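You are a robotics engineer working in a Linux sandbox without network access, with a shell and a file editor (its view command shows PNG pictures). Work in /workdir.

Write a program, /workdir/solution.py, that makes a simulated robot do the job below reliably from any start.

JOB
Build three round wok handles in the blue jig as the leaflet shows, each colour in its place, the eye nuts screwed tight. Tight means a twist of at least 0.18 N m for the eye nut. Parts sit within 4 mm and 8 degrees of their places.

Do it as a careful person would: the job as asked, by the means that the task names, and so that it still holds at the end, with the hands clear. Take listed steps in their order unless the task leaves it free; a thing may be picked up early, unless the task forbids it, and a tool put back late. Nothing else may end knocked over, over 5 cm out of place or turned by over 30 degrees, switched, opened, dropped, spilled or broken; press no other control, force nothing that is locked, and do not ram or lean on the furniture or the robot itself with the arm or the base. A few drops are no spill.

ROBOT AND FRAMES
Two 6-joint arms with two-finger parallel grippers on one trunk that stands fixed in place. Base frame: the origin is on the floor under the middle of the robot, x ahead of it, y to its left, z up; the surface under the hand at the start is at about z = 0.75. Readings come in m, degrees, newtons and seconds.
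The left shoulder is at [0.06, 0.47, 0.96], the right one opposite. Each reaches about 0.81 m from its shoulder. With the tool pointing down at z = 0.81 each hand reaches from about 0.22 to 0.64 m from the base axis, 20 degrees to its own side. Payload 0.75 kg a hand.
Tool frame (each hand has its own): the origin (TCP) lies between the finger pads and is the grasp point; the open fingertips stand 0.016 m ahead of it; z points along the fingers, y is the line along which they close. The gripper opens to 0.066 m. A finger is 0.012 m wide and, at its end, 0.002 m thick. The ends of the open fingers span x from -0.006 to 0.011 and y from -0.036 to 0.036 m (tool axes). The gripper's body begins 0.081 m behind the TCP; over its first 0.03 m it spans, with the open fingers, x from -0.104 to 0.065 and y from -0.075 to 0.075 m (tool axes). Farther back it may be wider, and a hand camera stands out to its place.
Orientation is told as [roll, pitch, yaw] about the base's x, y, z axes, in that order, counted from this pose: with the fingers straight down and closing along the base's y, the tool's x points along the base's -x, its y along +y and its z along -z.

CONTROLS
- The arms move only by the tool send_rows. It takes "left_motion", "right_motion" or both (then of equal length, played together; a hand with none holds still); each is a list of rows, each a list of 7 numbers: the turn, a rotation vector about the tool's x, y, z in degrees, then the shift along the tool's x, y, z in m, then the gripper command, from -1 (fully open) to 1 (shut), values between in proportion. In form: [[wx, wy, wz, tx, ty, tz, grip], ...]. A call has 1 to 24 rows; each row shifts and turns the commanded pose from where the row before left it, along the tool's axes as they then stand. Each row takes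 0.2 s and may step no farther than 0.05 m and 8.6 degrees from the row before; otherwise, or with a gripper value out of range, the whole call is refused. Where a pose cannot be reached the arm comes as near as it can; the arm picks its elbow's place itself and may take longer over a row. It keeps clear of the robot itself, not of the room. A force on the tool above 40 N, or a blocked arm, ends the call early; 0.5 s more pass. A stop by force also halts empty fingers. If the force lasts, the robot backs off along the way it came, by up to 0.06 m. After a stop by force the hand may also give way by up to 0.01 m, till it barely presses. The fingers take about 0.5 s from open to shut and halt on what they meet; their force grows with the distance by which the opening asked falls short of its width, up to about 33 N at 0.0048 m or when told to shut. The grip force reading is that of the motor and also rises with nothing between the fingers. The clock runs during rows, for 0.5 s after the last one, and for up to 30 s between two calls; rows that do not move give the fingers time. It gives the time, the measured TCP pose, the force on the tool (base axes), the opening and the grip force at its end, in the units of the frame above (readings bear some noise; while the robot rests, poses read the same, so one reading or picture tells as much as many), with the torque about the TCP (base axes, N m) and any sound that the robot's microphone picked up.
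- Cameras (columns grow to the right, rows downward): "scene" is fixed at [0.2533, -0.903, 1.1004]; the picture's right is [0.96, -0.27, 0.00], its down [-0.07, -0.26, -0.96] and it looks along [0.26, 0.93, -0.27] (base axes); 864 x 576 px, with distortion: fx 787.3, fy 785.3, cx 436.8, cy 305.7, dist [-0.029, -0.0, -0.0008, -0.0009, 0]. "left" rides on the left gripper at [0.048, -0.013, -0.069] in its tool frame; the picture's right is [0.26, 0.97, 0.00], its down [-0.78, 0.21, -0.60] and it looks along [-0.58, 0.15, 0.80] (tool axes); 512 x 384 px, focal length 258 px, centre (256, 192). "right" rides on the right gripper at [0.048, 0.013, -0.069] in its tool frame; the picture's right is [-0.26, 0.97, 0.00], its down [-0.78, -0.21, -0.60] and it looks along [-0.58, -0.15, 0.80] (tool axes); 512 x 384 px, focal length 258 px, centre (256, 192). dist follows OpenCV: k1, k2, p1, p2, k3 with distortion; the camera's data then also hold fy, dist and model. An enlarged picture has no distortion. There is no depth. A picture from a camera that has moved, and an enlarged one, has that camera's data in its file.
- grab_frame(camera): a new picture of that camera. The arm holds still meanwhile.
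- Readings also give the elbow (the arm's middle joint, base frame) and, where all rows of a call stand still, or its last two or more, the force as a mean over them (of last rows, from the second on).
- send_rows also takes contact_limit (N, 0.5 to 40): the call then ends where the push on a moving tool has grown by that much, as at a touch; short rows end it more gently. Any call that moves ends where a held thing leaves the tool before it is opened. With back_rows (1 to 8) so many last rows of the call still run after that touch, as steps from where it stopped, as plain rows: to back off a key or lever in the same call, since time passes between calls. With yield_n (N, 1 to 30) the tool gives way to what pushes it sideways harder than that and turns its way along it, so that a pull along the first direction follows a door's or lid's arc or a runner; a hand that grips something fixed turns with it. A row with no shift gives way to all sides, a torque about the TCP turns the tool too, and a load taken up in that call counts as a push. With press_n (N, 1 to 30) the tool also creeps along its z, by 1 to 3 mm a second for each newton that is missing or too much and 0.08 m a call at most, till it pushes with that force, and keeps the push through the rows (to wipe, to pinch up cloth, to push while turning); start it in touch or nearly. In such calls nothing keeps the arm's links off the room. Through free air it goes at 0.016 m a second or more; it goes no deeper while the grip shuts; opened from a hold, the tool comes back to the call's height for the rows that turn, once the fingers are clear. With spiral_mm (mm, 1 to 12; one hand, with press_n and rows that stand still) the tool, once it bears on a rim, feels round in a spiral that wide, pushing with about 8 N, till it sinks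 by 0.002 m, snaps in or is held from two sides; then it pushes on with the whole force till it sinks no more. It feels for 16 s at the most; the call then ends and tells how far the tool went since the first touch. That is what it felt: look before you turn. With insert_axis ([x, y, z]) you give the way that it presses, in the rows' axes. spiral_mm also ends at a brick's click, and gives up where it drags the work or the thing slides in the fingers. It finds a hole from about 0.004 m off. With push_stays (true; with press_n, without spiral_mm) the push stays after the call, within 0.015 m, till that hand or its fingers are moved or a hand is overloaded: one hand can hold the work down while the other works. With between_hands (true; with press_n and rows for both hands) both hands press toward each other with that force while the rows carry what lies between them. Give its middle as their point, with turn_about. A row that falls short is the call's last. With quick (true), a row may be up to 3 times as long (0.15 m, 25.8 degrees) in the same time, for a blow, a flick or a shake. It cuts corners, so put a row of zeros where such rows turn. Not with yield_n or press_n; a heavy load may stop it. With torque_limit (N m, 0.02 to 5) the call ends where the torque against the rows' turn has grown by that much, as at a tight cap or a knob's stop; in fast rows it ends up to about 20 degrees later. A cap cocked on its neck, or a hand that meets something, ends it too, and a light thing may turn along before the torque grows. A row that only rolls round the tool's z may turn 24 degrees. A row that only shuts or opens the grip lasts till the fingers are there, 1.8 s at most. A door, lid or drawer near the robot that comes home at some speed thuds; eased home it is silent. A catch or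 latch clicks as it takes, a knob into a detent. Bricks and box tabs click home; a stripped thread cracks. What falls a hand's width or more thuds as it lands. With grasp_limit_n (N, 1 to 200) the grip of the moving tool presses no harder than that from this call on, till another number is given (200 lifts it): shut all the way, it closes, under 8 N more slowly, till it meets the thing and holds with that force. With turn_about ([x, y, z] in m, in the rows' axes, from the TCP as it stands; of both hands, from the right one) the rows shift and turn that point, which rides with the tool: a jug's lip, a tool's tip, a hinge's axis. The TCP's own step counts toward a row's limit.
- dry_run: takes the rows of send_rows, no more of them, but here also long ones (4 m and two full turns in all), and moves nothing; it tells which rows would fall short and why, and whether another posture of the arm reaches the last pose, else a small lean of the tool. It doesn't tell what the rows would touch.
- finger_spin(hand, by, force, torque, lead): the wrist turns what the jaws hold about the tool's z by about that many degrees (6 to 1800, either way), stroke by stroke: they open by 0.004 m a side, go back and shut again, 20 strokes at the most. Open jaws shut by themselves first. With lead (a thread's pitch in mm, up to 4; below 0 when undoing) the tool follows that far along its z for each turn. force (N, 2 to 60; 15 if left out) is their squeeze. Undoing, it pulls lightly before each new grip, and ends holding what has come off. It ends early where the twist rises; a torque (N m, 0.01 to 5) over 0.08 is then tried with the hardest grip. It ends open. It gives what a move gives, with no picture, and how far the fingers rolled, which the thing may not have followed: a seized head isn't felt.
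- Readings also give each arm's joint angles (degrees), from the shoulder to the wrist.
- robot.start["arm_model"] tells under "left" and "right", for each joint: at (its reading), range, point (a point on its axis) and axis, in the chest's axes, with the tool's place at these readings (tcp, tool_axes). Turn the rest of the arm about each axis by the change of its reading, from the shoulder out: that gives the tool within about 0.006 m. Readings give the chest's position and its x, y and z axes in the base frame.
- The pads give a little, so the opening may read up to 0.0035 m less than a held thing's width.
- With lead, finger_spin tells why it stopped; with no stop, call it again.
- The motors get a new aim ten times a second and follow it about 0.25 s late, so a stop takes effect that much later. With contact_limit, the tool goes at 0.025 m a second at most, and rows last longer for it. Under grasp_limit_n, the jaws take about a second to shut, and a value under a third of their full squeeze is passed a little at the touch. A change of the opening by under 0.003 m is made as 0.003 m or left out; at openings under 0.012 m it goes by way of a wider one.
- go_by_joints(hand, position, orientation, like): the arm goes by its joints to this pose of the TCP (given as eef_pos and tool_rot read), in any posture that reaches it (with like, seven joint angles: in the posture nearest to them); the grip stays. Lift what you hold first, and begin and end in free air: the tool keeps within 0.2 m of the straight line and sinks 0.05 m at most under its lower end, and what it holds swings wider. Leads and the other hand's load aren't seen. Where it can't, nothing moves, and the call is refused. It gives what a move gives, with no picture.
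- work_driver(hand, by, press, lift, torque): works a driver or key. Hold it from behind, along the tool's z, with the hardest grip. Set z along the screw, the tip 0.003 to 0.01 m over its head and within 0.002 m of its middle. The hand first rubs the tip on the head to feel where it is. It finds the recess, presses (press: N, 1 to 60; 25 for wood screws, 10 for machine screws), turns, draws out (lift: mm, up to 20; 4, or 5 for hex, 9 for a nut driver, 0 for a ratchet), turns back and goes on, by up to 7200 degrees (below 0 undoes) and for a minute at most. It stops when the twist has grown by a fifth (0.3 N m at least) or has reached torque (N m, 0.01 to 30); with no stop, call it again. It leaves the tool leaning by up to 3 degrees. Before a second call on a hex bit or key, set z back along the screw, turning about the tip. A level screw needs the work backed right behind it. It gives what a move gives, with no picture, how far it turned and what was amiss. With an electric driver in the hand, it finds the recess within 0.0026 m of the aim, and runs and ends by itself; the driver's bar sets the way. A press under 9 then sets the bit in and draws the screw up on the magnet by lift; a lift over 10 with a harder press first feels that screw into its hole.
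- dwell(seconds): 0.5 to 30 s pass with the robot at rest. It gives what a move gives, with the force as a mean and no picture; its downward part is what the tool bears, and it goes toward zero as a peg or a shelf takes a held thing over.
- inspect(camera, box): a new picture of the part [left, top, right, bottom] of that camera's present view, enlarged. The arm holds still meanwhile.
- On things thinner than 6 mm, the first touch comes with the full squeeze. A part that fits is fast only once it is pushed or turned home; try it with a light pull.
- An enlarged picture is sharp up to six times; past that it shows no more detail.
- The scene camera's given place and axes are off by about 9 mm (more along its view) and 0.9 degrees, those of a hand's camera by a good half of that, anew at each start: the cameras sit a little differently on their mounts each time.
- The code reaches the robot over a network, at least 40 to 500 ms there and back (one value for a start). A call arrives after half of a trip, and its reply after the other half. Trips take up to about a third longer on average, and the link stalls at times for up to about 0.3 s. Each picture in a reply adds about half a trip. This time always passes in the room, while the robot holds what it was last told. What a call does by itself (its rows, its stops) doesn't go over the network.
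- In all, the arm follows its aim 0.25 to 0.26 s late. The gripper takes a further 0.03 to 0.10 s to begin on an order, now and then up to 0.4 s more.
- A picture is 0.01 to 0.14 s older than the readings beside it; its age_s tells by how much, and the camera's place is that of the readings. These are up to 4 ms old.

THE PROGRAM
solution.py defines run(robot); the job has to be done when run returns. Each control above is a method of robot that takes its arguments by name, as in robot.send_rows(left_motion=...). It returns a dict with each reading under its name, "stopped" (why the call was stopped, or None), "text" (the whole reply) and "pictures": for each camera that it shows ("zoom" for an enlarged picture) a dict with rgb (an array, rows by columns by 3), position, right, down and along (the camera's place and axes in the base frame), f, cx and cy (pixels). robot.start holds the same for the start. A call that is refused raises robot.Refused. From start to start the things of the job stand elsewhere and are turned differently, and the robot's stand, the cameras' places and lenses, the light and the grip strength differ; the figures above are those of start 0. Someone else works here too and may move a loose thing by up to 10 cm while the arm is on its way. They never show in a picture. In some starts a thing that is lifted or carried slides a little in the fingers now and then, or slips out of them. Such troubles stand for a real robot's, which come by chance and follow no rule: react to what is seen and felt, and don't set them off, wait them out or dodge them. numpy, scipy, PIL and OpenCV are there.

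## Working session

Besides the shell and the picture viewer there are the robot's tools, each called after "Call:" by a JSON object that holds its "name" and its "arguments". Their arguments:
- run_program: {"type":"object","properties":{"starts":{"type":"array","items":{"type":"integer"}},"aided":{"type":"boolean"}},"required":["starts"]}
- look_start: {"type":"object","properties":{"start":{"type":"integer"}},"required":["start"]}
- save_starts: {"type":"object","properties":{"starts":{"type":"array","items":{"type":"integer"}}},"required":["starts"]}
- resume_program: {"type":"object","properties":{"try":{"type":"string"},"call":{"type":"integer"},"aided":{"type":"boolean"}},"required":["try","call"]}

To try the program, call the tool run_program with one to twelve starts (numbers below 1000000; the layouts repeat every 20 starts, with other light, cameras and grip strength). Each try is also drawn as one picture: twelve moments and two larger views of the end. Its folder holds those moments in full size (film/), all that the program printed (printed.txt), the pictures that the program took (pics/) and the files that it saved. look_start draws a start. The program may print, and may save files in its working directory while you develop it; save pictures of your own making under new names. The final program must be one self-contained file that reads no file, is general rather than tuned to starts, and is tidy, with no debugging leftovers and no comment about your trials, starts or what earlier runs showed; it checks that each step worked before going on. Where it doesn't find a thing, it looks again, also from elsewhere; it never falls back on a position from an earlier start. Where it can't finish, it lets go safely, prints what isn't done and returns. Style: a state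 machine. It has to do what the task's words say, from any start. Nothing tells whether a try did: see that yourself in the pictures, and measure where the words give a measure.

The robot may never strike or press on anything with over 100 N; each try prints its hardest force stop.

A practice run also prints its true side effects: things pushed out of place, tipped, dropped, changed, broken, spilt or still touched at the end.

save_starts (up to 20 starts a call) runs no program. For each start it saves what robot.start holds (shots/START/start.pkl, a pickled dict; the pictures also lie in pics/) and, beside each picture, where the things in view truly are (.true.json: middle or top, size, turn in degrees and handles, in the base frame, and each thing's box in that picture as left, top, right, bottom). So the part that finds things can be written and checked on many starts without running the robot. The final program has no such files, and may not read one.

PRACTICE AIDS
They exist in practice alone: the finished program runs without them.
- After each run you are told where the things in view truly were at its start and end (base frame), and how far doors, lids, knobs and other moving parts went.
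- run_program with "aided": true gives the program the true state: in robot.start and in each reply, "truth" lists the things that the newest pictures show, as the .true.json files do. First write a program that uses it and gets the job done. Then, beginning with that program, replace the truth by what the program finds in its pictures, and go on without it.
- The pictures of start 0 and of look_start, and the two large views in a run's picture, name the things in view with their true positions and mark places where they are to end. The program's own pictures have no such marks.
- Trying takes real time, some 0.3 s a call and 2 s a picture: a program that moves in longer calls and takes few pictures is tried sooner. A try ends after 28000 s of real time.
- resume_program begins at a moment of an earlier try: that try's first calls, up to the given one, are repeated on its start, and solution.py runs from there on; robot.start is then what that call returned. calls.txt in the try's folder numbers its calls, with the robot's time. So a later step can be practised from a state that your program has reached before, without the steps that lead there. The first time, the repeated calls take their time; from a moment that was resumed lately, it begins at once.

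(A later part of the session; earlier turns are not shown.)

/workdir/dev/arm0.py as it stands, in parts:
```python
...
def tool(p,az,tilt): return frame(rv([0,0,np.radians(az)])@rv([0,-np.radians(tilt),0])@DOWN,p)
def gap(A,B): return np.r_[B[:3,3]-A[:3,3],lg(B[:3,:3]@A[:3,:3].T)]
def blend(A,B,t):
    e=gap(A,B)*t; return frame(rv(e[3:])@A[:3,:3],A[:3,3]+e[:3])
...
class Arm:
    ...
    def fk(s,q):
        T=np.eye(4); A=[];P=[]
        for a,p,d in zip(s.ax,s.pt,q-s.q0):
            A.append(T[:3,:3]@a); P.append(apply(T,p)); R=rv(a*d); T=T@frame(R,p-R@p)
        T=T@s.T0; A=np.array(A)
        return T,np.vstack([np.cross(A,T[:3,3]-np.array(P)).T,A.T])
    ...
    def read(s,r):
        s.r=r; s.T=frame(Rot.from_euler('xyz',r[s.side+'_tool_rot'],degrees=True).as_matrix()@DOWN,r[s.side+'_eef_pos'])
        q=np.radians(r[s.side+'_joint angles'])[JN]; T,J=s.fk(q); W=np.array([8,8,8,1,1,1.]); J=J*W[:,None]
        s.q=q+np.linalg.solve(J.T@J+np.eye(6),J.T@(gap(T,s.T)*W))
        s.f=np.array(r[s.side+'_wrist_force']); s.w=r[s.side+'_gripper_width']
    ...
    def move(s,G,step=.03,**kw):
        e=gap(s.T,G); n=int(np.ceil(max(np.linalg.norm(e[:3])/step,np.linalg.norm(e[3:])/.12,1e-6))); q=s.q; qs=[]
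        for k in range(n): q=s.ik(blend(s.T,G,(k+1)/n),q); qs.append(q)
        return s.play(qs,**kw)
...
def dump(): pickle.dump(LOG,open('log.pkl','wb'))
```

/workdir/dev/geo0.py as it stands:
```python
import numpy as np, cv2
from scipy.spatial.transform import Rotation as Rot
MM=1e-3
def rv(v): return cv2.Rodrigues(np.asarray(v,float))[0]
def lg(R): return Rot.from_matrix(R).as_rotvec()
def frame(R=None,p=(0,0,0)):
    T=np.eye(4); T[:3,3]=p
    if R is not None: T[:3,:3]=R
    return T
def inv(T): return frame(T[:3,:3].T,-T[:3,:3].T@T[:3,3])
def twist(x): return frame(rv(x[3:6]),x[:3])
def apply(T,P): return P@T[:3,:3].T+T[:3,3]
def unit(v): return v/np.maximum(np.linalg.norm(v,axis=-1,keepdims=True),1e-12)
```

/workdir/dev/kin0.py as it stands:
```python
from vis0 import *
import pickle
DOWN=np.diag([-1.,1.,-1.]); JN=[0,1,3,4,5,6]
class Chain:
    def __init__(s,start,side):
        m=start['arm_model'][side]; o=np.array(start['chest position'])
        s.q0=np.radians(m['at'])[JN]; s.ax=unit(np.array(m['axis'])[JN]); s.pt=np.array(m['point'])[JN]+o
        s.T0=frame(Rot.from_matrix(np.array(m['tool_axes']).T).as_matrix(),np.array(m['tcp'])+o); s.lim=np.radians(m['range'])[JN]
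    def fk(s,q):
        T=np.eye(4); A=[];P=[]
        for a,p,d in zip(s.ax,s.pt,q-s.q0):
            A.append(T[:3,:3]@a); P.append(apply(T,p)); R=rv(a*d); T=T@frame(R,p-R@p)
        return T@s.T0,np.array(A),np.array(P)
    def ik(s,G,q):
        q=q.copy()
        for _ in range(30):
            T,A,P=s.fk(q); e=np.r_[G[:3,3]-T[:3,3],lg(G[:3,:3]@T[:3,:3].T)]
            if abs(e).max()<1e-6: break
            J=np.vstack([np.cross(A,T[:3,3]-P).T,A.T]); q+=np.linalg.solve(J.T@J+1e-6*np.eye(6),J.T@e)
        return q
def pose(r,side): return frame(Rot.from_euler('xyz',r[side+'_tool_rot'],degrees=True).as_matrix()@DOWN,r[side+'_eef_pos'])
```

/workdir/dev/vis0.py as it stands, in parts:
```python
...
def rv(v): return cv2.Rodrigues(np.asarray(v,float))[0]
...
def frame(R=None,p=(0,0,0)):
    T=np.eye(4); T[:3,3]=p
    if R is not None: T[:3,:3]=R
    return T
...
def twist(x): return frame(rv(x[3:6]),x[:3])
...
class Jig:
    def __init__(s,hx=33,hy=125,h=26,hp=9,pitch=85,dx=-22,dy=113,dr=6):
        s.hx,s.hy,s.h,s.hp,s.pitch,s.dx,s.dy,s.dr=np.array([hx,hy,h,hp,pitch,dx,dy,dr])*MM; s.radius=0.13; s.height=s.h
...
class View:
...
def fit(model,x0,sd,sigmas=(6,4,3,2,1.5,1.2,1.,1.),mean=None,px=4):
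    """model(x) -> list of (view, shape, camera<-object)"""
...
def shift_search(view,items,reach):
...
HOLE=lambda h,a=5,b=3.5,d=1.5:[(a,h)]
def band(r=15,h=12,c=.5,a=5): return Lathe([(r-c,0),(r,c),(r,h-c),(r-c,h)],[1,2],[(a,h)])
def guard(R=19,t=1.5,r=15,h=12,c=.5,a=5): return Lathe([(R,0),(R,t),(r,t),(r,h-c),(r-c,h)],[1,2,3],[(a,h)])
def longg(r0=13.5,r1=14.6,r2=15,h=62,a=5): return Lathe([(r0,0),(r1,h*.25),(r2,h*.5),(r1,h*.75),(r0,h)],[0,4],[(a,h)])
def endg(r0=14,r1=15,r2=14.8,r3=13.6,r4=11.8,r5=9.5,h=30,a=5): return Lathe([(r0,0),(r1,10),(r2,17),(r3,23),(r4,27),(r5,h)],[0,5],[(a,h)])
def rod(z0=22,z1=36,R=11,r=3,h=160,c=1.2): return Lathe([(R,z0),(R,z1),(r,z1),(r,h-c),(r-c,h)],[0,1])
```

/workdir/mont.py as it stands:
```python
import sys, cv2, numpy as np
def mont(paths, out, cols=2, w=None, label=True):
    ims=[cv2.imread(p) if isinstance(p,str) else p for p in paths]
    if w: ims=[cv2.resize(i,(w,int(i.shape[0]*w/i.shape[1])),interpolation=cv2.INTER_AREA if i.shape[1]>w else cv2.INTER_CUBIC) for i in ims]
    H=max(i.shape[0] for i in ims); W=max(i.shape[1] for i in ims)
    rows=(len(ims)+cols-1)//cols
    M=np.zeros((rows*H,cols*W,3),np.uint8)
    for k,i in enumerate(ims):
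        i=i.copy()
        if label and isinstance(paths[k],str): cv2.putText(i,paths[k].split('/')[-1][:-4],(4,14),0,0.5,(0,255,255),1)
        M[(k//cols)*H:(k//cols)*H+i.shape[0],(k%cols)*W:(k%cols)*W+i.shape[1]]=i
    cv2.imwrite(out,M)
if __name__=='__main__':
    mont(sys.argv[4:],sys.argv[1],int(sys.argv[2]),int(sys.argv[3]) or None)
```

Call:
{"name": "run_program", "arguments": {"starts": [0,1,3]}}

```text
start 0: the program ran to its end; ended at 292 s after 230 calls; force stops 0; side effects: none; picture: runs/005_start0/film.png
truly, at the start (base frame, m): socket rod middle [0.623, 0.285, 0.834], turned -90.0 degrees; flame guard middle [0.521, 0.33, 0.756], turned -104.0 degrees; beech long grip middle [0.597, -0.258, 0.781], turned -105.0 degrees; red grip band middle [0.467, 0.146, 0.756], turned -98.0 degrees; green grip end middle [0.48, -0.403, 0.765], turned -107.0 degrees; socket rod middle [0.623, 0.225, 0.834], turned -90.0 degrees; flame guard middle [0.399, 0.179, 0.756], turned -61.0 degrees; green long grip middle [0.564, -0.418, 0.781], turned -58.0 degrees; white grip band middle [0.445, 0.338, 0.756], turned -80.0 degrees; black grip end middle [0.437, -0.272, 0.765], turned -103.0 degrees; socket rod middle [0.623, 0.165, 0.834], turned -90.0 degrees; flame guard middle [0.53, 0.192, 0.756], turned -102.0 degrees; black long grip middle [0.657, -0.11, 0.781], turned -70.0 degrees; yellow grip band middle [0.467, 0.201, 0.756], turned -92.0 degrees; beech grip end middle [0.626, -0.196, 0.765], turned -127.0 degrees; eye nut middle [0.369, -0.112, 0.77], turned -124.0 degrees
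truly, at the end (base frame, m): socket rod middle [0.623, 0.285, 0.834], turned -90.0 degrees; flame guard middle [0.521, 0.33, 0.756], turned -104.0 degrees; beech long grip middle [0.597, -0.258, 0.781], turned -105.0 degrees; red grip band middle [0.467, 0.146, 0.756], turned -98.0 degrees; green grip end middle [0.48, -0.403, 0.765], turned -107.0 degrees; socket rod middle [0.623, 0.225, 0.834], turned -90.0 degrees; flame guard middle [0.399, 0.179, 0.756], turned -61.0 degrees; green long grip middle [0.564, -0.418, 0.781], turned -58.0 degrees; white grip band middle [0.445, 0.338, 0.756], turned -80.0 degrees; black grip end middle [0.437, -0.272, 0.765], turned -103.0 degrees; socket rod middle [0.623, 0.165, 0.834], turned -90.0 degrees; flame guard middle [0.53, 0.192, 0.756], turned -102.0 degrees; black long grip middle [0.657, -0.11, 0.781], turned -70.0 degrees; yellow grip band middle [0.467, 0.201, 0.756], turned -92.0 degrees; beech grip end middle [0.626, -0.196, 0.765], turned -127.0 degrees; eye nut middle [0.369, -0.112, 0.77], turned -124.0 degrees
left 1.9/-0.6 1.9/-0.5 2.4/2.1 0.8/-0.7 1.7/3.2
3.0/-1.4 1.9/6.3 0.6/-1.2 1.5/-1.4 1.0/1.1
3.6/0.9 2.3/0.6 2.0/1.5 2.7/-3.9 1.8/1.7
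  down [-0.96 -0.85 -2.19]
1.5/2.2 1.4/0.3 2.4/-2.7 1.0/3.1 1.3/3.2
3.3/-0.5 1.8/1.1 0.9/-5.7 1.8/2.2 1.2/2.1
  down [ 0.58  1.48 -2.6 ]
2.2/2.8 0.3/-1.4 0.7/-1.3 1.5/-2.5 0.9/1.8
6.0/-0.8 0.9/4.3 2.9/-1.5 0.7/-1.5 1.1/-1.3
  down [-1.85 -2.    2.29]
4.0/-1.3 1.5/0.8 1.2/1.2 2.0/1.0 1.4/-0.7
2.3/6.4 1.0/-0.1 0.2/1.5 0.8/-2.2 0.3/-2.4
  down [-1.17  0.24 -2.93]
right 2.6/-1.7 2.4/0.3 0.3/1.0 1.4/4.5 2.2/-1.1
2.1/3.6 1.3/-2.7 1.0/2.2 1.7/-2.6 2.7/0.7
1.7/-4.5 0.9/1.3 0.8/1.9 0.8/-2.8 1.7/4.2
  down [ 1.54 -3.52  0.86]
4.1/4.5 3.1/0.4 1.2/-7.0 0.5/1.1 1.6/0.2
5.8/1.0 2.2/-6.1 1.4/2.7 0.8/-1.0 1.9/3.7
  down [ 0.6  -1.61 -1.4 ]
2.7/3.5 1.1/0.1 1.8/-4.4 3.0/2.7 1.5/-2.6
3.0/-0.1 1.3/-2.8 0.9/-1.4 1.1/3.4 0.7/-2.8
  down [ 1.29 -1.33 -2.26]
1.3/7.1 2.1/1.7 0.8/-3.4 1.8/1.7 2.2/2.4
6.4/-9.1 2.6/2.4 1.5/-3.5 0.8/3.7 1.1/-3.5
  down [ 2.16 -3.16  0.9 ]
179.00916695594788

start 1: the program ran to its end; ended at 216 s after 228 calls; force stops 0; side effects: none; picture: runs/005_start1/film.png
truly, at the start (base frame, m): socket rod middle [0.623, 0.285, 0.834], turned -90.0 degrees; flame guard middle [0.523, 0.326, 0.756], turned -93.0 degrees; beech long grip middle [0.652, -0.3, 0.781], turned -79.0 degrees; red grip band middle [0.368, 0.03, 0.756], turned -89.0 degrees; green grip end middle [0.603, -0.221, 0.765], turned -62.0 degrees; socket rod middle [0.623, 0.225, 0.834], turned -90.0 degrees; flame guard middle [0.538, 0.223, 0.756], turned -104.0 degrees; green long grip middle [0.506, -0.414, 0.781], turned -99.0 degrees; white grip band middle [0.343, 0.312, 0.756], turned -94.0 degrees; black grip end middle [0.495, -0.314, 0.765], turned -102.0 degrees; socket rod middle [0.623, 0.165, 0.834], turned -90.0 degrees; flame guard middle [0.583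, 0.039, 0.756], turned -62.0 degrees; black long grip middle [0.616, -0.147, 0.781], turned -89.0 degrees; yellow grip band middle [0.391, 0.19, 0.756], turned -104.0 degrees; beech grip end middle [0.541, -0.215, 0.765], turned -85.0 degrees; eye nut middle [0.413, -0.214, 0.77], turned -77.0 degrees
truly, at the end (base frame, m): socket rod middle [0.623, 0.285, 0.834], turned -90.0 degrees; flame guard middle [0.523, 0.326, 0.756], turned -93.0 degrees; beech long grip middle [0.652, -0.3, 0.781], turned -79.0 degrees; red grip band middle [0.368, 0.03, 0.756], turned -89.0 degrees; green grip end middle [0.603, -0.221, 0.765], turned -62.0 degrees; socket rod middle [0.623, 0.225, 0.834], turned -90.0 degrees; flame guard middle [0.538, 0.223, 0.756], turned -104.0 degrees; green long grip middle [0.506, -0.414, 0.781], turned -99.0 degrees; white grip band middle [0.343, 0.312, 0.756], turned -94.0 degrees; black grip end middle [0.495, -0.314, 0.765], turned -102.0 degrees; socket rod middle [0.623, 0.165, 0.834], turned -90.0 degrees; flame guard middle [0.583, 0.039, 0.756], turned -62.0 degrees; black long grip middle [0.616, -0.147, 0.781], turned -89.0 degrees; yellow grip band middle [0.391, 0.19, 0.756], turned -104.0 degrees; beech grip end middle [0.541, -0.215, 0.765], turned -85.0 degrees; eye nut middle [0.413, -0.214, 0.77], turned -77.0 degrees
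left 1.3/0.7 1.8/3.7 0.9/0.8 1.6/2.6 0.7/-1.2
2.8/-1.9 1.1/3.2 0.7/-1.4 0.7/-0.4 1.1/-5.1
1.9/0.2 0.5/1.2 1.4/1.9 0.9/-2.8 0.2/2.0
  down [-0.46 -1.75 -0.59]
1.8/0.3 2.8/4.0 2.9/-2.4 2.0/2.6 1.6/-2.1
0.8/0.2 0.0/3.1 1.6/-2.0 0.7/0.3 0.5/-2.3
  down [ 0.08  0.98 -4.  ]
2.0/-2.1 1.9/0.5 1.7/0.8 0.3/-0.7
5.1/0.1 0.7/4.8 0.5/-1.5 1.4/0.9 1.1/-2.2
  down [ 1.35  1.3  -2.91]
1.3/1.3 1.4/-1.7 0.8/2.1 0.5/0.8 1.8/5.1
3.6/2.1 2.2/1.0 1.6/-2.1 1.1/1.8 1.8/-2.7
  down [-0.97 -0.66 -3.83]
right 1.7/1.4 1.1/7.1 0.2/-1.1 1.7/-1.4 0.5/0.1
2.4/-0.7 0.6/2.9 1.1/3.5 1.0/-3.0 0.8/1.3
1.8/-7.8 1.4/3.3 0.4/-2.1 0.5/1.8 1.2/-3.7
  down [ 0.74 -0.92 -2.84]
5.1/4.1 1.2/-1.5 4.3/4.1 3.2/-9.5 0.9/1.9
5.1/-3.6 1.4/-1.7 1.4/3.2 0.7/-0.6 1.4/1.9
  down [-0.3   1.39  2.7 ]
3.3/5.0 0.9/-0.3 0.8/1.4 2.6/-1.2 2.5/1.2
2.1/-5.8 1.1/-6.2 1.0/-0.7 0.7/3.1 2.8/0.1
  down [-0.01 -0.13 -2.06]
1.5/8.6 3.4/3.0 1.2/-5.0 2.4/-1.4 1.8/-2.2
4.1/-5.0 2.3/6.8 3.2/-2.3 3.5/3.9 1.8/-2.9
  down [-0.14 -1.06 -3.9 ]
147.62839913368225

start 3: the program ran to its end; ended at 304 s after 226 calls; force stops 0; side effects: none; picture: runs/005_start3/film.png
truly, at the start (base frame, m): socket rod middle [0.623, 0.285, 0.834], turned -90.0 degrees; flame guard middle [0.539, 0.294, 0.756], turned -74.0 degrees; beech long grip middle [0.625, -0.273, 0.781], turned -105.0 degrees; red grip band middle [0.337, 0.033, 0.756], turned -119.0 degrees; green grip end middle [0.628, -0.345, 0.765], turned -87.0 degrees; socket rod middle [0.623, 0.225, 0.834], turned -90.0 degrees; flame guard middle [0.534, 0.218, 0.756], turned -93.0 degrees; green long grip middle [0.546, -0.412, 0.781], turned -87.0 degrees; white grip band middle [0.332, 0.273, 0.756], turned -89.0 degrees; black grip end middle [0.557, -0.332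, 0.765], turned -85.0 degrees; socket rod middle [0.623, 0.165, 0.834], turned -90.0 degrees; flame guard middle [0.424, 0.089, 0.756], turned -79.0 degrees; black long grip middle [0.593, -0.154, 0.781], turned -112.0 degrees; yellow grip band middle [0.463, 0.193, 0.756], turned -85.0 degrees; beech grip end middle [0.405, -0.252, 0.765], turned -112.0 degrees; eye nut middle [0.326, -0.196, 0.77], turned -68.0 degrees
truly, at the end (base frame, m): socket rod middle [0.623, 0.285, 0.834], turned -90.0 degrees; flame guard middle [0.539, 0.294, 0.756], turned -74.0 degrees; beech long grip middle [0.625, -0.273, 0.781], turned -105.0 degrees; red grip band middle [0.337, 0.033, 0.756], turned -119.0 degrees; green grip end middle [0.628, -0.345, 0.765], turned -87.0 degrees; socket rod middle [0.623, 0.225, 0.834], turned -90.0 degrees; flame guard middle [0.534, 0.218, 0.756], turned -93.0 degrees; green long grip middle [0.546, -0.412, 0.781], turned -87.0 degrees; white grip band middle [0.332, 0.273, 0.756], turned -89.0 degrees; black grip end middle [0.557, -0.332, 0.765], turned -85.0 degrees; socket rod middle [0.623, 0.165, 0.834], turned -90.0 degrees; flame guard middle [0.424, 0.089, 0.756], turned -79.0 degrees; black long grip middle [0.593, -0.154, 0.781], turned -112.0 degrees; yellow grip band middle [0.463, 0.193, 0.756], turned -85.0 degrees; beech grip end middle [0.405, -0.252, 0.765], turned -112.0 degrees; eye nut middle [0.326, -0.196, 0.77], turned -68.0 degrees
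left 1.7/-1.0 1.6/4.7 0.5/-0.5 0.6/0.4 2.1/-3.8
2.7/1.2 1.1/1.7 1.2/0.4 3.1/-5.2 2.7/3.5
4.2/0.4 2.3/4.0 1.5/-1.8 1.3/1.1 1.3/-2.9
  down [-0.26 -0.45  2.01]
3.3/-1.3 1.8/-0.4 1.6/1.8 1.1/3.0 1.8/2.4
5.9/-9.4 1.9/2.5 0.3/-2.3 2.9/-2.4 2.1/3.2
  down [ 1.08  1.38 -1.4 ]
2.3/-4.7 0.3/-0.7
4.8/0.1 1.8/6.5 3.2/-2.8 3.0/1.1 1.9/-2.3
  down [ 0.65  2.1  -1.61]
1.2/1.4 0.8/-1.1 2.2/-1.5 1.0/4.4 1.4/-3.7
2.7/5.9 1.0/-5.1 1.6/1.6 2.4/-1.3 0.9/4.1
  down [1.23 0.54 1.77]
right 2.8/3.9 0.2/7.9 0.9/-1.1 1.2/-1.7 1.4/-3.2
3.1/-0.2 3.8/6.8 2.1/-0.3 0.4/-3.3 0.9/-2.4
1.6/-4.0 1.2/1.1 1.8/3.0 2.3/-3.8 2.0/3.4
  down [ 1.04 -0.42 -4.14]
3.5/1.1 1.2/3.2 1.8/2.0 2.3/2.0 1.6/-1.0
5.0/-1.6 2.1/-7.4 0.5/2.2 1.0/3.2 1.1/-2.0
  down [ 0.3   1.59 -1.5 ]
2.2/7.3 1.8/0.3 2.1/-3.0 1.1/-0.7 0.8/1.5
4.9/-0.9 1.9/-5.4 0.9/0.5 0.7/1.1 1.2/2.7
  down [ 0.89 -2.33 -1.26]
2.0/6.5 1.7/-0.7 1.1/-1.2 0.7/1.5 0.9/-2.5
3.5/-2.5 1.5/0.1 1.0/1.8 1.3/1.9 1.2/1.2
  down [-2.04  0.14 -4.4 ]
185.01984763145447
```

```bash
cd /workdir; ls runs; cat runs/005_start0/printed.txt
```

```text
002_start0
003_start0
004_start0
005_start0
005_start1
005_start3
left 1.9/-0.6 1.9/-0.5 2.4/2.1 0.8/-0.7 1.7/3.2
3.0/-1.4 1.9/6.3 0.6/-1.2 1.5/-1.4 1.0/1.1
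3.6/0.9 2.3/0.6 2.0/1.5 2.7/-3.9 1.8/1.7
  down [-0.96 -0.85 -2.19]
1.5/2.2 1.4/0.3 2.4/-2.7 1.0/3.1 1.3/3.2
3.3/-0.5 1.8/1.1 0.9/-5.7 1.8/2.2 1.2/2.1
  down [ 0.58  1.48 -2.6 ]
2.2/2.8 0.3/-1.4 0.7/-1.3 1.5/-2.5 0.9/1.8
6.0/-0.8 0.9/4.3 2.9/-1.5 0.7/-1.5 1.1/-1.3
  down [-1.85 -2.    2.29]
4.0/-1.3 1.5/0.8 1.2/1.2 2.0/1.0 1.4/-0.7
2.3/6.4 1.0/-0.1 0.2/1.5 0.8/-2.2 0.3/-2.4
  down [-1.17  0.24 -2.93]
right 2.6/-1.7 2.4/0.3 0.3/1.0 1.4/4.5 2.2/-1.1
2.1/3.6 1.3/-2.7 1.0/2.2 1.7/-2.6 2.7/0.7
1.7/-4.5 0.9/1.3 0.8/1.9 0.8/-2.8 1.7/4.2
  down [ 1.54 -3.52  0.86]
4.1/4.5 3.1/0.4 1.2/-7.0 0.5/1.1 1.6/0.2
5.8/1.0 2.2/-6.1 1.4/2.7 0.8/-1.0 1.9/3.7
  down [ 0.6  -1.61 -1.4 ]
2.7/3.5 1.1/0.1 1.8/-4.4 3.0/2.7 1.5/-2.6
3.0/-0.1 1.3/-2.8 0.9/-1.4 1.1/3.4 0.7/-2.8
  down [ 1.29 -1.33 -2.26]
1.3/7.1 2.1/1.7 0.8/-3.4 1.8/1.7 2.2/2.4
6.4/-9.1 2.6/2.4 1.5/-3.5 0.8/3.7 1.1/-3.5
  down [ 2.16 -3.16  0.9 ]
179.00916695594788
```

```bash
cd /workdir; cat > dev/t3.py <<'EOF'
import sys; sys.path.insert(0,'/workdir/dev')
from kin0 import *
np.set_printoptions(precision=2,suppress=True,linewidth=200)
st=pickle.load(open('shots/0/start.pkl','rb')); ch={s:Chain(st,s) for s in('left','right')}
log=[l for l in pickle.load(open(f'runs/005_start0/log.pkl','rb')) if l['kind']=='move' and l['side']=='right']
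prev=None
for l in log[24:58]:
    qc=np.degrees(ch['right'].ik(l['cmd'],l['q'])); q=np.degrees(l['q'])
    if prev is not None: print(l['n'],' | '.join('%5.2f %5.2f %5.2f'%(qc[j]-prev[0][j],q[j]-prev[1][j],qc[j]-q[j]) for j in range(6)))
    prev=qc,q
print(q)
EOF
python3 dev/t3.py
```

```text
2 -3.30 -2.77 -0.28 |  6.59  6.27  1.15 | -4.87 -4.64 -1.09 |  2.97  2.38  0.37 | -3.10 -3.02 -0.35 | -4.46 -3.42 -0.67
1 -0.21 -0.40 -0.09 |  0.32  0.64  0.83 | -0.24 -0.72 -0.61 | -0.64  0.10 -0.37 | -0.09 -0.03 -0.40 | -0.45 -1.06 -0.05
1  0.51  0.18  0.24 | -2.42 -0.04 -1.55 |  1.63  0.08  0.94 | -0.15 -0.00 -0.52 | -0.06  0.37 -0.83 |  1.23  0.78  0.39
1  0.00  0.22  0.02 | -0.28 -0.07 -1.77 |  0.41  0.82  0.54 | -0.14 -0.57 -0.09 | -0.43 -0.73 -0.54 | -0.76 -0.19 -0.18
1 -0.32 -0.07 -0.23 | -0.23 -0.12 -1.87 | -1.53 -0.87 -0.12 |  1.03  0.71  0.23 |  1.03  0.87 -0.38 | -0.00 -0.18 -0.01
1 -0.14 -0.24 -0.12 | -0.07 -0.22 -1.73 |  1.57  0.93  0.52 | -0.90  0.06 -0.73 | -1.30 -1.01 -0.67 |  0.64  0.17  0.46
1  0.63  0.44  0.06 | -0.29 -0.06 -1.95 | -1.36 -1.15  0.31 | -0.48 -0.90 -0.31 |  1.35  1.43 -0.75 |  0.27  0.52  0.21
1 -0.47 -0.16 -0.25 | -0.17 -0.32 -1.81 |  1.98  1.49  0.81 |  1.06  0.49  0.26 | -1.52 -1.22 -1.05 | -0.89 -0.15 -0.53
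1  0.00 -0.16 -0.09 |  2.22 -0.01  0.41 | -1.76 -0.79 -0.16 | -0.67  0.12 -0.52 |  1.17  0.40 -0.28 | -0.09 -0.88  0.26
1  0.34 -0.00  0.25 |  0.13 -0.03  0.57 |  1.31  0.53  0.62 | -0.17 -0.33 -0.36 |  0.02  0.04 -0.30 |  1.38  1.20  0.45
1  0.18  0.12  0.31 |  0.12  0.05  0.64 | -1.43 -0.31 -0.50 |  0.76  0.65 -0.25 | -0.01  0.07 -0.38 | -1.03 -0.88  0.30
1 -0.36  0.08 -0.13 |  0.02  0.08  0.58 |  1.98  1.10  0.37 | -1.09 -1.23 -0.11 | -1.53 -1.41 -0.50 |  1.05  1.30  0.05
1 -0.12 -0.32  0.07 | -2.09  0.02 -1.54 | -1.34 -0.04 -0.93 |  1.36  1.27 -0.03 |  1.21  0.22  0.49 | -1.48 -1.30 -0.13
1  0.53  0.26  0.34 | -0.08 -0.03 -1.59 | -0.19 -0.85 -0.28 | -1.13 -0.76 -0.40 |  0.27  0.90 -0.14 |  1.02  0.41  0.49
1 -0.37 -0.03 -0.00 | -0.04 -0.12 -1.51 |  1.77  1.55 -0.06 |  0.85  0.49 -0.04 | -1.37 -1.42 -0.10 | -0.01  0.41  0.06
1 -0.01 -0.07  0.06 |  2.18  0.03  0.64 | -2.07 -1.16 -0.97 | -0.84 -0.48 -0.41 |  1.54  1.21  0.23 | -0.60 -0.59  0.05
4  0.29  0.37 -0.02 |  0.81  1.11  0.34 |  2.97  1.49  0.51 |  0.64  0.06  0.17 | -3.51 -2.77 -0.51 |  1.07  1.39 -0.27
1 -0.72 -0.49 -0.24 | -2.72 -0.14 -2.24 | -3.47 -2.85 -0.11 |  0.31  0.53 -0.06 |  3.72  3.16  0.04 | -2.00 -2.18 -0.09
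1  0.78  0.53  0.01 | -0.72 -1.22 -1.73 |  1.58  1.32  0.15 | -1.12 -1.09 -0.08 |  0.17  0.09  0.13 |  1.88  1.75  0.04
1 -0.39 -0.01 -0.38 |  2.62  0.03  0.86 | -2.07 -1.23 -0.69 |  1.21  0.70  0.42 |  0.12  0.34 -0.09 | -1.10 -0.66 -0.40
1 -0.06 -0.20 -0.24 |  0.49  0.41  0.94 |  1.46  0.75  0.02 | -0.71  0.20 -0.48 | -0.98 -0.82 -0.25 |  0.77  0.16  0.22
1  0.45  0.30 -0.09 |  0.06  0.48  0.52 | -1.53 -1.13 -0.37 | -0.30 -0.72 -0.06 |  1.30  1.07 -0.02 | -0.00  0.42 -0.20
1 -0.50 -0.30 -0.29 | -2.53 -0.44 -1.57 |  1.91  1.34  0.20 |  1.04  0.92  0.07 | -1.26 -0.67 -0.61 | -0.61 -0.43 -0.38
1 -0.35 -0.46 -0.18 |  2.73  0.14  1.02 | -2.30 -1.29 -0.81 | -0.78 -0.53 -0.19 |  0.81  0.22 -0.02 | -0.59 -1.00  0.03
1  0.44  0.13  0.13 |  0.49  0.70  0.81 |  1.29  0.29  0.19 |  0.94  0.73  0.03 | -0.91 -0.49 -0.44 |  1.00  0.85  0.17
1  0.02  0.00  0.14 | -2.35  0.08 -1.62 | -1.19 -0.94 -0.06 | -0.99 -0.49 -0.47 |  1.02  1.15 -0.57 | -1.04 -0.92  0.05
1  0.00 -0.02  0.17 | -0.28 -0.32 -1.58 |  1.94  1.56  0.32 |  0.70  0.75 -0.52 | -1.57 -1.54 -0.60 |  1.07  0.55  0.57
1  0.01  0.02  0.16 | -0.01 -0.31 -1.29 | -1.83 -0.47 -1.04 | -1.25 -1.25 -0.52 |  1.44  0.57  0.27 | -0.69 -0.23  0.11
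4 -0.00  0.15  0.01 |  2.86  1.05  0.52 |  2.48  1.15  0.29 |  1.04  0.37  0.14 | -2.95 -2.10 -0.58 |  1.00  1.36 -0.24
1 -0.20 -0.01 -0.17 | -3.21 -0.75 -1.94 | -1.89 -1.12 -0.49 |  0.17  0.30  0.02 |  2.70  2.12  0.00 | -1.66 -1.28 -0.62
1 -0.21 -0.10 -0.28 | -0.56 -0.73 -1.77 |  1.50  0.63  0.38 | -0.65 -0.60 -0.03 |  0.04  0.09 -0.04 |  0.01 -0.40 -0.21
1 -0.10 -0.12 -0.26 |  2.28 -0.03  0.54 | -1.46 -0.61 -0.47 |  1.16  0.87  0.26 | -0.70 -0.12 -0.63 |  0.61  0.60 -0.20
1 -0.01 -0.09 -0.18 |  0.19 -0.05  0.78 |  1.47  1.13 -0.13 | -0.94 -0.41 -0.28 |  0.81 -0.07  0.25 | -0.77 -0.51 -0.45
[46.51 34.78 66.73 -4.44 49.2   8.19]
```

```bash
cd /workdir; cat dev/geo0.py dev/arm0.py > solution.py; cat >> solution.py <<'EOF'
def raw(a,Gs,show=''):
    rows=[]
    for G in Gs:
        D=inv(a.cmd)@G; rows.append([*map(float,np.degrees(lg(D[:3,:3]))),*map(float,D[:3,3]),a.grip]); a.cmd=G.copy()
    a.read(a.robot.send_rows(**{a.side+'_motion':rows}))
def rep(a,t):
    qc=a.ik(a.cmd,a.q); F.write('%s %s %s\n'%(t,np.round(gap(a.cmd,a.T)[:3]*1e3,1),np.degrees(a.q-qc)))
def run(robot):
    global F; F=open('out.txt','w')
    R=a=Arm(robot,'right'); L=Arm(robot,'left'); L.move(tool([.3,.3,1.05],-20,10))
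    G=tool([.49,-.03,.94],40,30); a.move(tool([.45,-.06,.98],40,30)); a.move(G); rep(a,'arrive')
    for k in range(5): raw(a,[a.cmd]); rep(a,'zero row')
    for t in (2,2,5,10,20): a.read(robot.dwell(seconds=t)); rep(a,'dwell %d'%t)
    for k in range(3): raw(a,[a.cmd]*20); rep(a,'20 zero rows')
    rng=np.random.default_rng(0)
    for amp,nn in ((1.3,6),(1.3,12)):
      for k in range(5):
        H=G.copy(); H[:3,3]+=rng.normal(0,.004,3); qc=a.ik(H,a.q)
        Gs=[]
        for i in range(nn):
            Gs+=[a.fk(qc+np.radians([.3,1.1,.5,.4,.4,.4])*amp*(1-i/nn*.75)*(-1)**i)[0]]*(2 if nn==6 else 2)
        Gs=Gs[:22]+[H,H]; Gs[0]=blend(a.cmd,Gs[0],.5)
        raw(a,Gs); rep(a,'dither %d'%nn)
    for k in range(6):
        H=G.copy(); H[:3,3]+=rng.normal(0,.002,3); U=H.copy(); U[2,3]+=.035
        raw(a,[blend(a.cmd,U,t) for t in(.5,1,1)]+[blend(U,H,t) for t in np.arange(1,11)/10]); rep(a,'from above')
    for k in range(8):
        H=a.cmd.copy(); H[2,3]-=.003; raw(a,[blend(a.cmd,H,t) for t in (.5,1)]); rep(a,'down 3')
    for k in range(5):
        H=G.copy(); H[:3,3]+=rng.normal(0,.002,3); out=[]
        for i in range(7):
            e=gap(a.T,H); out.append('%.1f/%.1f'%(np.hypot(*e[:2])*1e3,e[2]*1e3)); C=a.cmd.copy(); C[:3,3]+=e[:3]*[.8,.8,.8]
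            raw(a,[blend(a.cmd,C,t) for t in (.33,.66,1)])
        F.write(' '.join(out)+'\n')
    F.close()
EOF
```

```text
(no output)
```

Call:
{"name": "run_program", "arguments": {"starts": [0]}}

```text
start 0: the program ran to its end; ended at 201 s after 75 calls; force stops 0; side effects: none; picture: runs/006_start0/film.png
truly, at the start (base frame, m): socket rod middle [0.623, 0.285, 0.834], turned -90.0 degrees; flame guard middle [0.521, 0.33, 0.756], turned -104.0 degrees; beech long grip middle [0.597, -0.258, 0.781], turned -105.0 degrees; red grip band middle [0.467, 0.146, 0.756], turned -98.0 degrees; green grip end middle [0.48, -0.403, 0.765], turned -107.0 degrees; socket rod middle [0.623, 0.225, 0.834], turned -90.0 degrees; flame guard middle [0.399, 0.179, 0.756], turned -61.0 degrees; green long grip middle [0.564, -0.418, 0.781], turned -58.0 degrees; white grip band middle [0.445, 0.338, 0.756], turned -80.0 degrees; black grip end middle [0.437, -0.272, 0.765], turned -103.0 degrees; socket rod middle [0.623, 0.165, 0.834], turned -90.0 degrees; flame guard middle [0.53, 0.192, 0.756], turned -102.0 degrees; black long grip middle [0.657, -0.11, 0.781], turned -70.0 degrees; yellow grip band middle [0.467, 0.201, 0.756], turned -92.0 degrees; beech grip end middle [0.626, -0.196, 0.765], turned -127.0 degrees; eye nut middle [0.369, -0.112, 0.77], turned -124.0 degrees
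truly, at the end (base frame, m): socket rod middle [0.623, 0.285, 0.834], turned -90.0 degrees; flame guard middle [0.521, 0.33, 0.756], turned -104.0 degrees; beech long grip middle [0.597, -0.258, 0.781], turned -105.0 degrees; red grip band middle [0.467, 0.146, 0.756], turned -98.0 degrees; green grip end middle [0.48, -0.403, 0.765], turned -107.0 degrees; socket rod middle [0.623, 0.225, 0.834], turned -90.0 degrees; flame guard middle [0.399, 0.179, 0.756], turned -61.0 degrees; green long grip middle [0.564, -0.418, 0.781], turned -58.0 degrees; white grip band middle [0.445, 0.338, 0.756], turned -80.0 degrees; black grip end middle [0.437, -0.272, 0.765], turned -103.0 degrees; socket rod middle [0.623, 0.165, 0.834], turned -90.0 degrees; flame guard middle [0.53, 0.192, 0.756], turned -102.0 degrees; black long grip middle [0.657, -0.11, 0.781], turned -70.0 degrees; yellow grip band middle [0.467, 0.201, 0.756], turned -92.0 degrees; eye nut middle [0.369, -0.112, 0.77], turned -124.0 degrees; eye nut middle [0.356, -0.242, 0.77], turned -110.0 degrees
```

```bash
cd /workdir; cat runs/006_start0/out.txt
```

```text
arrive [-2.4 -1.3  1.1] [ 0.01 -0.62  0.85  0.24 -0.18  0.03]
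zero row [-1.6 -0.5 -0.1] [-0.01 -0.33  0.57  0.3  -0.2  -0.05]
zero row [-1.4 -0.4  0. ] [-0.01 -0.32  0.54  0.3  -0.21 -0.05]
zero row [-1.3 -0.4  0. ] [-0.02 -0.3   0.52  0.29 -0.24 -0.05]
zero row [-1.1 -0.4  0.1] [-0.03 -0.28  0.46  0.29 -0.21 -0.06]
zero row [-1.1 -0.7  0.1] [-0.05 -0.3   0.48  0.29 -0.2  -0.06]
dwell 2 [-0.9 -0.7  0.1] [-0.07 -0.26  0.42  0.3  -0.18 -0.07]
dwell 2 [-0.7 -0.7 -0.1] [-0.08 -0.21  0.38  0.3  -0.15 -0.08]
dwell 5 [-0.5 -0.5 -0.7] [-0.08 -0.09  0.26  0.31 -0.1  -0.04]
dwell 10 [-0.2 -1.  -1.7] [-0.13 -0.01  0.27  0.3  -0.09 -0.06]
dwell 20 [-0.2 -1.1 -3.1] [-0.15  0.12  0.27  0.37 -0.07 -0.08]
20 zero rows [-0.2 -1.1 -3.4] [-0.15  0.14  0.28  0.37 -0.08 -0.08]
20 zero rows [-0.2 -1.1 -3.6] [-0.15  0.17  0.26  0.37 -0.08 -0.08]
20 zero rows [-0.3 -0.9 -3.9] [-0.13  0.2   0.26  0.37 -0.1  -0.07]
dither 6 [ -1.3  -0.6 -13.9] [-0.06  1.14  0.22  0.47 -0.01 -0.38]
dither 6 [-1.3 -1.5 -6.2] [-0.01  0.37  0.29  0.03  0.22 -0.17]
dither 6 [ 1.1  0.8 -1.3] [-0.02  0.49 -0.69  0.03  0.42  0.02]
dither 6 [-1.   0.9 -8.7] [ 0.06  0.69  0.31  0.24 -0.49 -0.31]
dither 6 [ 1.7 -0.3 -7. ] [-0.18  0.91 -0.44  0.17  0.18 -0.34]
dither 12 [-1.6  1.7 -5.5] [ 0.17  0.84 -0.71  0.25  0.82 -0.2 ]
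dither 12 [ -1.3   0.3 -11.3] [ 0.02  1.14 -0.26  0.39  0.42 -0.23]
dither 12 [ -1.1  -1.6 -10.5] [-0.08  0.84  0.12  0.22  0.36 -0.15]
dither 12 [-0.6 -0.3 -5.6] [-0.09  0.59 -0.22  0.48  0.41 -0.42]
dither 12 [ -1.1  -0.6 -11.1] [-0.1   1.07 -0.19  0.58  0.51 -0.4 ]
from above [-0.1  0.3 -2.3] [-0.06  0.37 -0.37  0.38  0.39 -0.32]
from above [-2.4  0.7  1. ] [ 0.14 -0.23  0.16  0.29  0.2  -0.14]
from above [-1.3 -0.3 -3.9] [-0.03  0.2   0.23  0.39  0.04 -0.24]
from above [-1.2  0.2 -0.5] [ 0.01 -0.03  0.09  0.33  0.11 -0.21]
from above [-1.4  0.   5.8] [ 0.02 -0.74  0.3   0.32  0.   -0.14]
from above [-1.5 -0.6  0.7] [-0.01 -0.35  0.45  0.26 -0.06 -0.08]
down 3 [-1.5 -0.3  2.6] [ 0.   -0.46  0.33  0.31  0.02 -0.13]
down 3 [-1.7 -0.5  3.2] [-0.   -0.6   0.48  0.34 -0.06 -0.21]
down 3 [-1.9 -0.2  4.4] [ 0.02 -0.68  0.4   0.37  0.05 -0.24]
down 3 [-1.5 -0.4  6.3] [-0.02 -0.86  0.42  0.39 -0.01 -0.29]
down 3 [-1.6 -0.4  8.1] [ 0.   -0.98  0.28  0.34  0.25 -0.26]
down 3 [-2.1 -0.8  7.5] [ 0.02 -1.1   0.63  0.27 -0.01 -0.1 ]
down 3 [-2.  -0.7  7.4] [ 0.02 -1.11  0.67  0.3  -0.05 -0.18]
down 3 [-2.1 -0.9  7.9] [ 0.   -1.22  0.79  0.33 -0.15 -0.23]
6.3/12.9 3.0/7.1 1.0/3.2 0.1/0.3 0.2/0.2 0.5/0.3 0.5/0.4
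6.9/1.1 3.4/6.4 1.7/13.9 2.9/8.8 0.9/-5.3 2.1/-6.7 1.5/-0.1
0.8/-0.5 0.4/-0.4 0.4/-0.5 0.4/-0.7 0.4/-0.9 0.3/-1.3 0.2/-1.6
4.8/-4.3 2.8/-4.6 0.4/0.1 0.5/0.4 1.6/2.2 1.6/2.2 1.3/2.3
1.8/4.7 0.6/2.7 0.6/2.2 0.6/0.7 0.6/0.2 0.7/-0.0 0.7/-0.4
```

```bash
cd /workdir; python3 - <<'EOF'
import re
s=open('dev/vis0.py').read()
s=s.replace("hx=33,hy=125,h=26,hp=9,pitch=85,dx=-22,dy=113,dr=6","hx=32,hy=125,h=25.7,hp=8.4,pitch=85,dx=-20,dy=113,dr=6")
s=s.replace("band(r=15,h=12,c=.5,a=5)","band(r=15.7,h=12,c=.5,a=4.8)").replace("guard(R=19,t=1.5,r=15,h=12,c=.5,a=5)","guard(R=20,t=2.2,r=15.7,h=12,c=.5,a=4.8)")
s=s.replace("r0=13.5,r1=14.6,r2=15,h=62,a=5","r0=13.9,r1=15.2,r2=15.7,h=62,a=4.8").replace("r0=14,r1=15,r2=14.8,r3=13.6,r4=11.8,r5=9.5,h=30,a=5","r0=14.75,r1=15.7,r2=15.45,r3=14.6,r4=13.1,r5=10.3,h=30,a=4.8").replace("z0=22,z1=36","z0=21,z1=34.5")
open('dev/vis0.py','w').write(s)
EOF
cat > dev/cal1.py <<'EOF'
import os; os.environ['OMP_NUM_THREADS']=os.environ['OPENBLAS_NUM_THREADS']='1'
import sys; sys.path.insert(0,'/workdir/dev'); sys.path.insert(0,'/workdir')
from vis0 import *; import pickle, json; from mont import mont
np.set_printoptions(precision=2,suppress=True,linewidth=200)
def fingers(v):
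    g=(v.rgb.max(2)<np.median(v.rgb[:90].max(2))*.45).astype(np.uint8); g=cv2.morphologyEx(g,cv2.MORPH_OPEN,np.ones((5,5)))
    n,l=cv2.connectedComponents(g); keep=set(l[-1])|set(l[150:,0])|set(l[150:,-1]); keep.discard(0)
    v.free=1-cv2.dilate(np.isin(l,list(keep)).astype(np.uint8),np.ones((7,7)))
st=int(sys.argv[1])
log=[l for l in pickle.load(open(f'runs/005_start{st}/log.pkl','rb')) if l['kind']=='pic' and l['pic']['f']<300]
truth=json.load(open(f'shots/{st}/pics/000_left.true.json'))['things']
SH={'band':band(),'guard':guard(),'long':longg(),'end':endg(),'rod':rod()}
objs=[(SH[k],frame(None,[*t['centre'][:2],t['foot_top_z'][0]])) for t in truth for k in SH if k in t['name']]
objs.append((Jig(),frame(None,[.498,-.030,.75])))
out=[]; last={}
for i,l in enumerate(log):
    v=View(l['pic']); fingers(v); best=None
    for E0 in [np.eye(4)]+([last[l['side']]] if l['side'] in last else []):
        C=v.read@E0
        try:
            for reach in (30,6):
                d,s=shift_search(v,[(sh,inv(C)@T) for sh,T in objs],reach); C=C@frame(rv([d[1]/v.f*.85,-d[0]/v.f*.85,0]))
            model=lambda x:[(v,sh,inv(C@twist(x))@T) for sh,T in objs]
            x,q,cov=fit(model,np.zeros(6),[.01]*3+[.05]*3,sigmas=(8,6,5,4,3,2,1.5,1,1))
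        except Exception as e: continue
        if best is None or q>best[0]: best=q,C@twist(x),cov
    if best is None: continue
    q,C,cov=best; E=inv(v.read)@C
    if q>.55: last[l['side']]=E
    out.append(dict(side=l['side'],q=l['q'],T=l['T'],read=v.read,C=C,cov=cov,score=q,slack=l['slack']))
    print('%.2f'%q,end=' ')
pickle.dump(out,open(f'dev/cal{st}.pkl','wb'))
EOF
python3 dev/cal1.py 0 & python3 dev/cal1.py 1; wait; echo; python3 dev/cal1.py 3
cat > dev/cal2.py <<'EOF'
import sys; sys.path.insert(0,'/workdir/dev')
from kin0 import *
np.set_printoptions(precision=2,suppress=True,linewidth=200)
def feats(ch,d):
    F,A,P=ch.fk(d['q']); C=d['read']; Rc=C[:3,:3].T
    J=np.vstack([Rc@np.cross(A,C[:3,3]-P).T,Rc@A.T])
    el,wr,tcp=P[2],P[4],F[:3,3]; sh=P[1]
    M=[(1,.8,sh+.65*(el-sh)),(2,.73,el+.6*(wr-el)),(4,.12,wr+.25*(tcp-wr)),(5,.7,wr+.5*(tcp-wr)-.015*F[:3,0])]
    tau=np.array([sum(A[j]@np.cross(c-P[j],[0,0,-9.81*m]) for k,m,c in M if k>=j) for j in range(6)])
    return J,tau
if __name__=='__main__':
 for st in (0,1,3):
  start=pickle.load(open(f'shots/{st}/start.pkl','rb')); D=pickle.load(open(f'dev/cal{st}.pkl','rb'))
  for side in ('left','right'):
    ch=Chain(start,side); ds=[d for d in D if d['side']==side and d['score']>.52]
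    for name in ('off','off+flex','off+flex+way'):
        rows=[];ys=[];Ws=[]
        for d in ds:
            J,tau=feats(ch,d); E=inv(d['read'])@d['C']; y=np.r_[E[:3,3],lg(E[:3,:3])]
            X=[np.eye(6),J]+([J[:,1:]*tau[1:]] if 'flex' in name else [])+([J*np.sign(d['slack'])] if 'way' in name else [])
            rows.append(np.hstack(X)); ys.append(y); Ws.append(np.linalg.cholesky(np.linalg.inv(d['cov']*4+np.diag([.0003**2]*3+[.001**2]*3))).T)
        n=rows[0].shape[1]; sd=np.r_[[.004]*3,[.008]*3,[.03]*6,[.02]*(n-12)]; w=np.ones(len(ds))
        for it in range(5):
            X=np.vstack([k*W@r for k,W,r in zip(w,Ws,rows)]+[np.diag(1/sd)]); y=np.concatenate([k*W@y for k,W,y in zip(w,Ws,ys)]+[np.zeros(n)])
            p=np.linalg.lstsq(X,y,rcond=None)[0]; res=np.array([y-r@p for r,y in zip(rows,ys)]); chi=np.array([np.linalg.norm(W@r) for W,r in zip(Ws,res)]); w=1/np.sqrt(1+(chi/(1.5*np.median(chi)))**2)
        print(st,side,len(ds),name,'chi %.1f'%np.median(chi),'res',1.48*np.median(abs(res),0)*[1e3,1e3,1e3,57,57,57])
        if name!='off': print('     mount',p[:3]*1e3,np.degrees(p[3:6]),'off',np.degrees(p[6:12]),'rest',np.degrees(p[12:]))
EOF
python3 dev/cal2.py
```

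```text
0.71 0.72 0.61 0.41 0.75 0.73 0.72 0.75 0.72 0.74 0.72 0.72 0.70 0.73 0.75 0.73 0.74 0.79 0.75 0.73 0.66 0.72 0.79 0.69 0.72 0.74 0.72 0.71 0.72 0.63 0.80 0.79 0.82 0.79 0.82 0.76 0.85 0.73 0.77 0.76 0.80 0.76 0.76 0.81 0.72 0.78 0.82 0.82 0.86 0.81 0.82 0.75 0.72 0.72 0.62 0.54 0.76 0.74 0.78 0.79 0.73 0.77 0.73 0.69 0.72 0.74 0.75 0.71 0.73 0.76 0.76 0.72 0.66 0.69 0.73 0.74 0.68 0.71 0.63 0.61 0.60 0.68 0.67 0.63 0.63 0.66 0.63 0.63 0.65 0.64 0.67 0.67 0.66 0.65 0.61 0.67 0.61 0.63 0.59 0.64 0.70 0.61 0.66 0.63 
0.74 0.70 0.66 0.47 0.79 0.75 0.76 0.77 0.75 0.74 0.76 0.75 0.75 0.76 0.78 0.71 0.78 0.82 0.76 0.75 0.71 0.74 0.73 0.73 0.74 0.70 0.73 0.72 0.68 0.45 0.81 0.80 0.81 0.78 0.78 0.77 0.82 0.78 0.76 0.81 0.80 0.80 0.73 0.85 0.78 0.81 0.83 0.77 0.92 0.81 0.82 0.80 0 left 25 off chi 0.9 res [0.61 1.21 0.82 0.22 0.07 0.11]
0 left 25 off+flex chi 0.9 res [0.53 1.12 0.71 0.21 0.06 0.11]
     mount [ 4.27  2.06 -8.72] [-0.19 -0.36 -0.35] off [-1.26 -0.49  0.32  3.35  0.1  -0.05] rest [ 0.02 -0.02 -0.26 -0.03  0.  ]
0 left 25 off+flex+way chi 0.8 res [0.58 1.17 0.62 0.22 0.06 0.1 ]
     mount [ 4.22  2.1  -8.66] [-0.21 -0.36 -0.34] off [-1.26 -0.48  0.29  3.36  0.08 -0.05] rest [ 0.02 -0.01 -0.19  0.04  0.    0.01 -0.01 -0.02  0.02 -0.    0.02]
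0 right 26 off chi 1.8 res [3.53 1.28 1.21 0.15 0.33 0.24]
0 right 26 off+flex chi 1.4 res [3.16 1.46 1.02 0.17 0.35 0.28]
     mount [-2.61 -2.04 -1.92] [-0.27  0.14  0.15] off [-0.4  -1.37  1.6   2.24 -2.61 -0.27] rest [ 0.09  0.   -0.27 -0.5   0.  ]
0 right 26 off+flex+way chi 1.8 res [2.96 1.42 0.83 0.15 0.33 0.23]
     mount [-2.7  -2.18 -2.54] [-0.25  0.15  0.14] off [-0.47 -1.22  1.46  2.31 -2.61 -0.36] rest [ 0.08  0.01 -0.56 -0.49  0.    0.04  0.    0.01 -0.01  0.03  0.1 ]
1 left 26 off chi 2.0 res [0.95 1.38 1.48 0.27 0.12 0.12]
1 left 26 off+flex chi 1.8 res [1.01 1.33 0.85 0.21 0.14 0.12]
     mount [-1.06  6.8  -2.47] [0.   0.27 0.5 ] off [-0.09  0.8  -0.51 -0.96  1.47 -3.07] rest [-0.05 -0.02 -0.14  0.41  0.01]
1 left 26 off+flex+way chi 1.5 res [0.97 1.18 0.9  0.26 0.15 0.12]
     mount [-1.04  6.61 -1.74] [0.03 0.3  0.52] off [-0.07  0.63 -0.48 -0.91  1.45 -3.06] rest [-0.05 -0.   -0.57  0.46 -0.   -0.04 -0.   -0.03 -0.18 -0.04 -0.16]
1 right 26 off chi 1.2 res [1.95 0.8  0.89 0.11 0.21 0.17]
1 right 26 off+flex chi 1.3 res [1.8  0.85 0.93 0.13 0.18 0.17]
     mount [ 3.57  2.25 -5.7 ] [-0.24  0.22 -0.08] off [ 1.22  0.25 -0.51 -3.18  0.43 -2.13] rest [-0.    0.    0.11  0.27 -0.04]
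1 right 26 off+flex+way chi 1.1 res [1.11 1.03 0.85 0.16 0.15 0.16]
     mount [ 3.54  2.39 -4.91] [-0.24  0.19 -0.09] off [ 1.28  0.   -0.35 -3.17  0.4  -2.06] rest [ 0.01  0.01  0.01  0.29 -0.02 -0.03 -0.02 -0.03 -0.08 -0.05 -0.09]
3 left 25 off chi 1.3 res [0.63 1.42 1.02 0.2  0.08 0.09]
3 left 25 off+flex chi 1.2 res [0.63 1.61 1.16 0.27 0.09 0.09]
     mount [-0.62 -2.43 -8.16] [-0.29 -0.12  0.01] off [-1.64 -0.43 -0.02  4.84  0.38 -1.29] rest [ 0.01  0.03 -0.15 -0.3  -0.  ]
3 left 25 off+flex+way chi 1.2 res [0.72 1.71 1.01 0.29 0.08 0.08]
     mount [-0.57 -2.42 -8.23] [-0.3  -0.12  0.02] off [-1.64 -0.38 -0.11  4.85  0.36 -1.3 ] rest [ 0.    0.06 -0.18 -0.27 -0.    0.   -0.01 -0.02  0.01 -0.01  0.04]
3 right 25 off chi 0.8 res [0.81 0.74 0.42 0.11 0.07 0.05]
3 right 25 off+flex chi 0.7 res [0.77 0.6  0.33 0.12 0.08 0.07]
     mount [ 4.31 -2.31  1.54] [-0.28 -0.31 -0.22] off [-0.3  -0.34  0.42  0.87 -0.13  0.79] rest [ 0.02 -0.02 -0.03 -0.06  0.  ]
3 right 25 off+flex+way chi 0.6 res [0.76 0.6  0.4  0.11 0.07 0.05]
     mount [ 4.34 -2.35  1.6 ] [-0.28 -0.3  -0.22] off [-0.31 -0.38  0.39  0.86 -0.1   0.78] rest [ 0.02 -0.01  0.07 -0.09 -0.01  0.01 -0.01  0.    0.02 -0.   -0.  ]
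```

```bash
cd /workdir; python3 - <<'EOF'
import pickle, cv2, numpy as np
from mont import mont
log=[l for l in pickle.load(open('runs/005_start3/log.pkl','rb')) if l['kind']=='pic']
ims=[]
for l in [log[0],log[4],log[30],log[34]]:
    im=l['pic']['rgb'][...,::-1].astype(float); im=np.clip((im/255)**.55*255*1.15,0,255).astype(np.uint8)
    im=cv2.resize(im,None,fx=2,fy=2,interpolation=cv2.INTER_CUBIC)
    for x in range(0,512,50): cv2.putText(im,str(x),(2*x,12),0,.4,(255,0,0),1); cv2.line(im,(2*x,0),(2*x,20),(255,0,0))
    for y in range(50,384,50): cv2.putText(im,str(y),(0,2*y),0,.4,(255,255,0),1); cv2.line(im,(0,2*y),(20,2*y),(255,255,0))
    ims.append(im); print(l['w'],l['side'])
mont(ims,'v/a.png',2)
l=log[0]; p=l['pic']; C=np.eye(4); C[:3,:3]=np.array([p['right'],p['down'],p['along']]).T; C[:3,3]=p['position']; print(np.round(np.linalg.inv(l['T'])@C,4))
EOF
```

```text
0.066 left
0.033 left
0.066 right
0.033 right
[[ 0.257  -0.7743 -0.5783  0.0476]
 [ 0.9664  0.2071  0.1523 -0.0132]
 [ 0.0018 -0.5981  0.8015 -0.0691]
 [ 0.      0.      0.      1.    ]]
```

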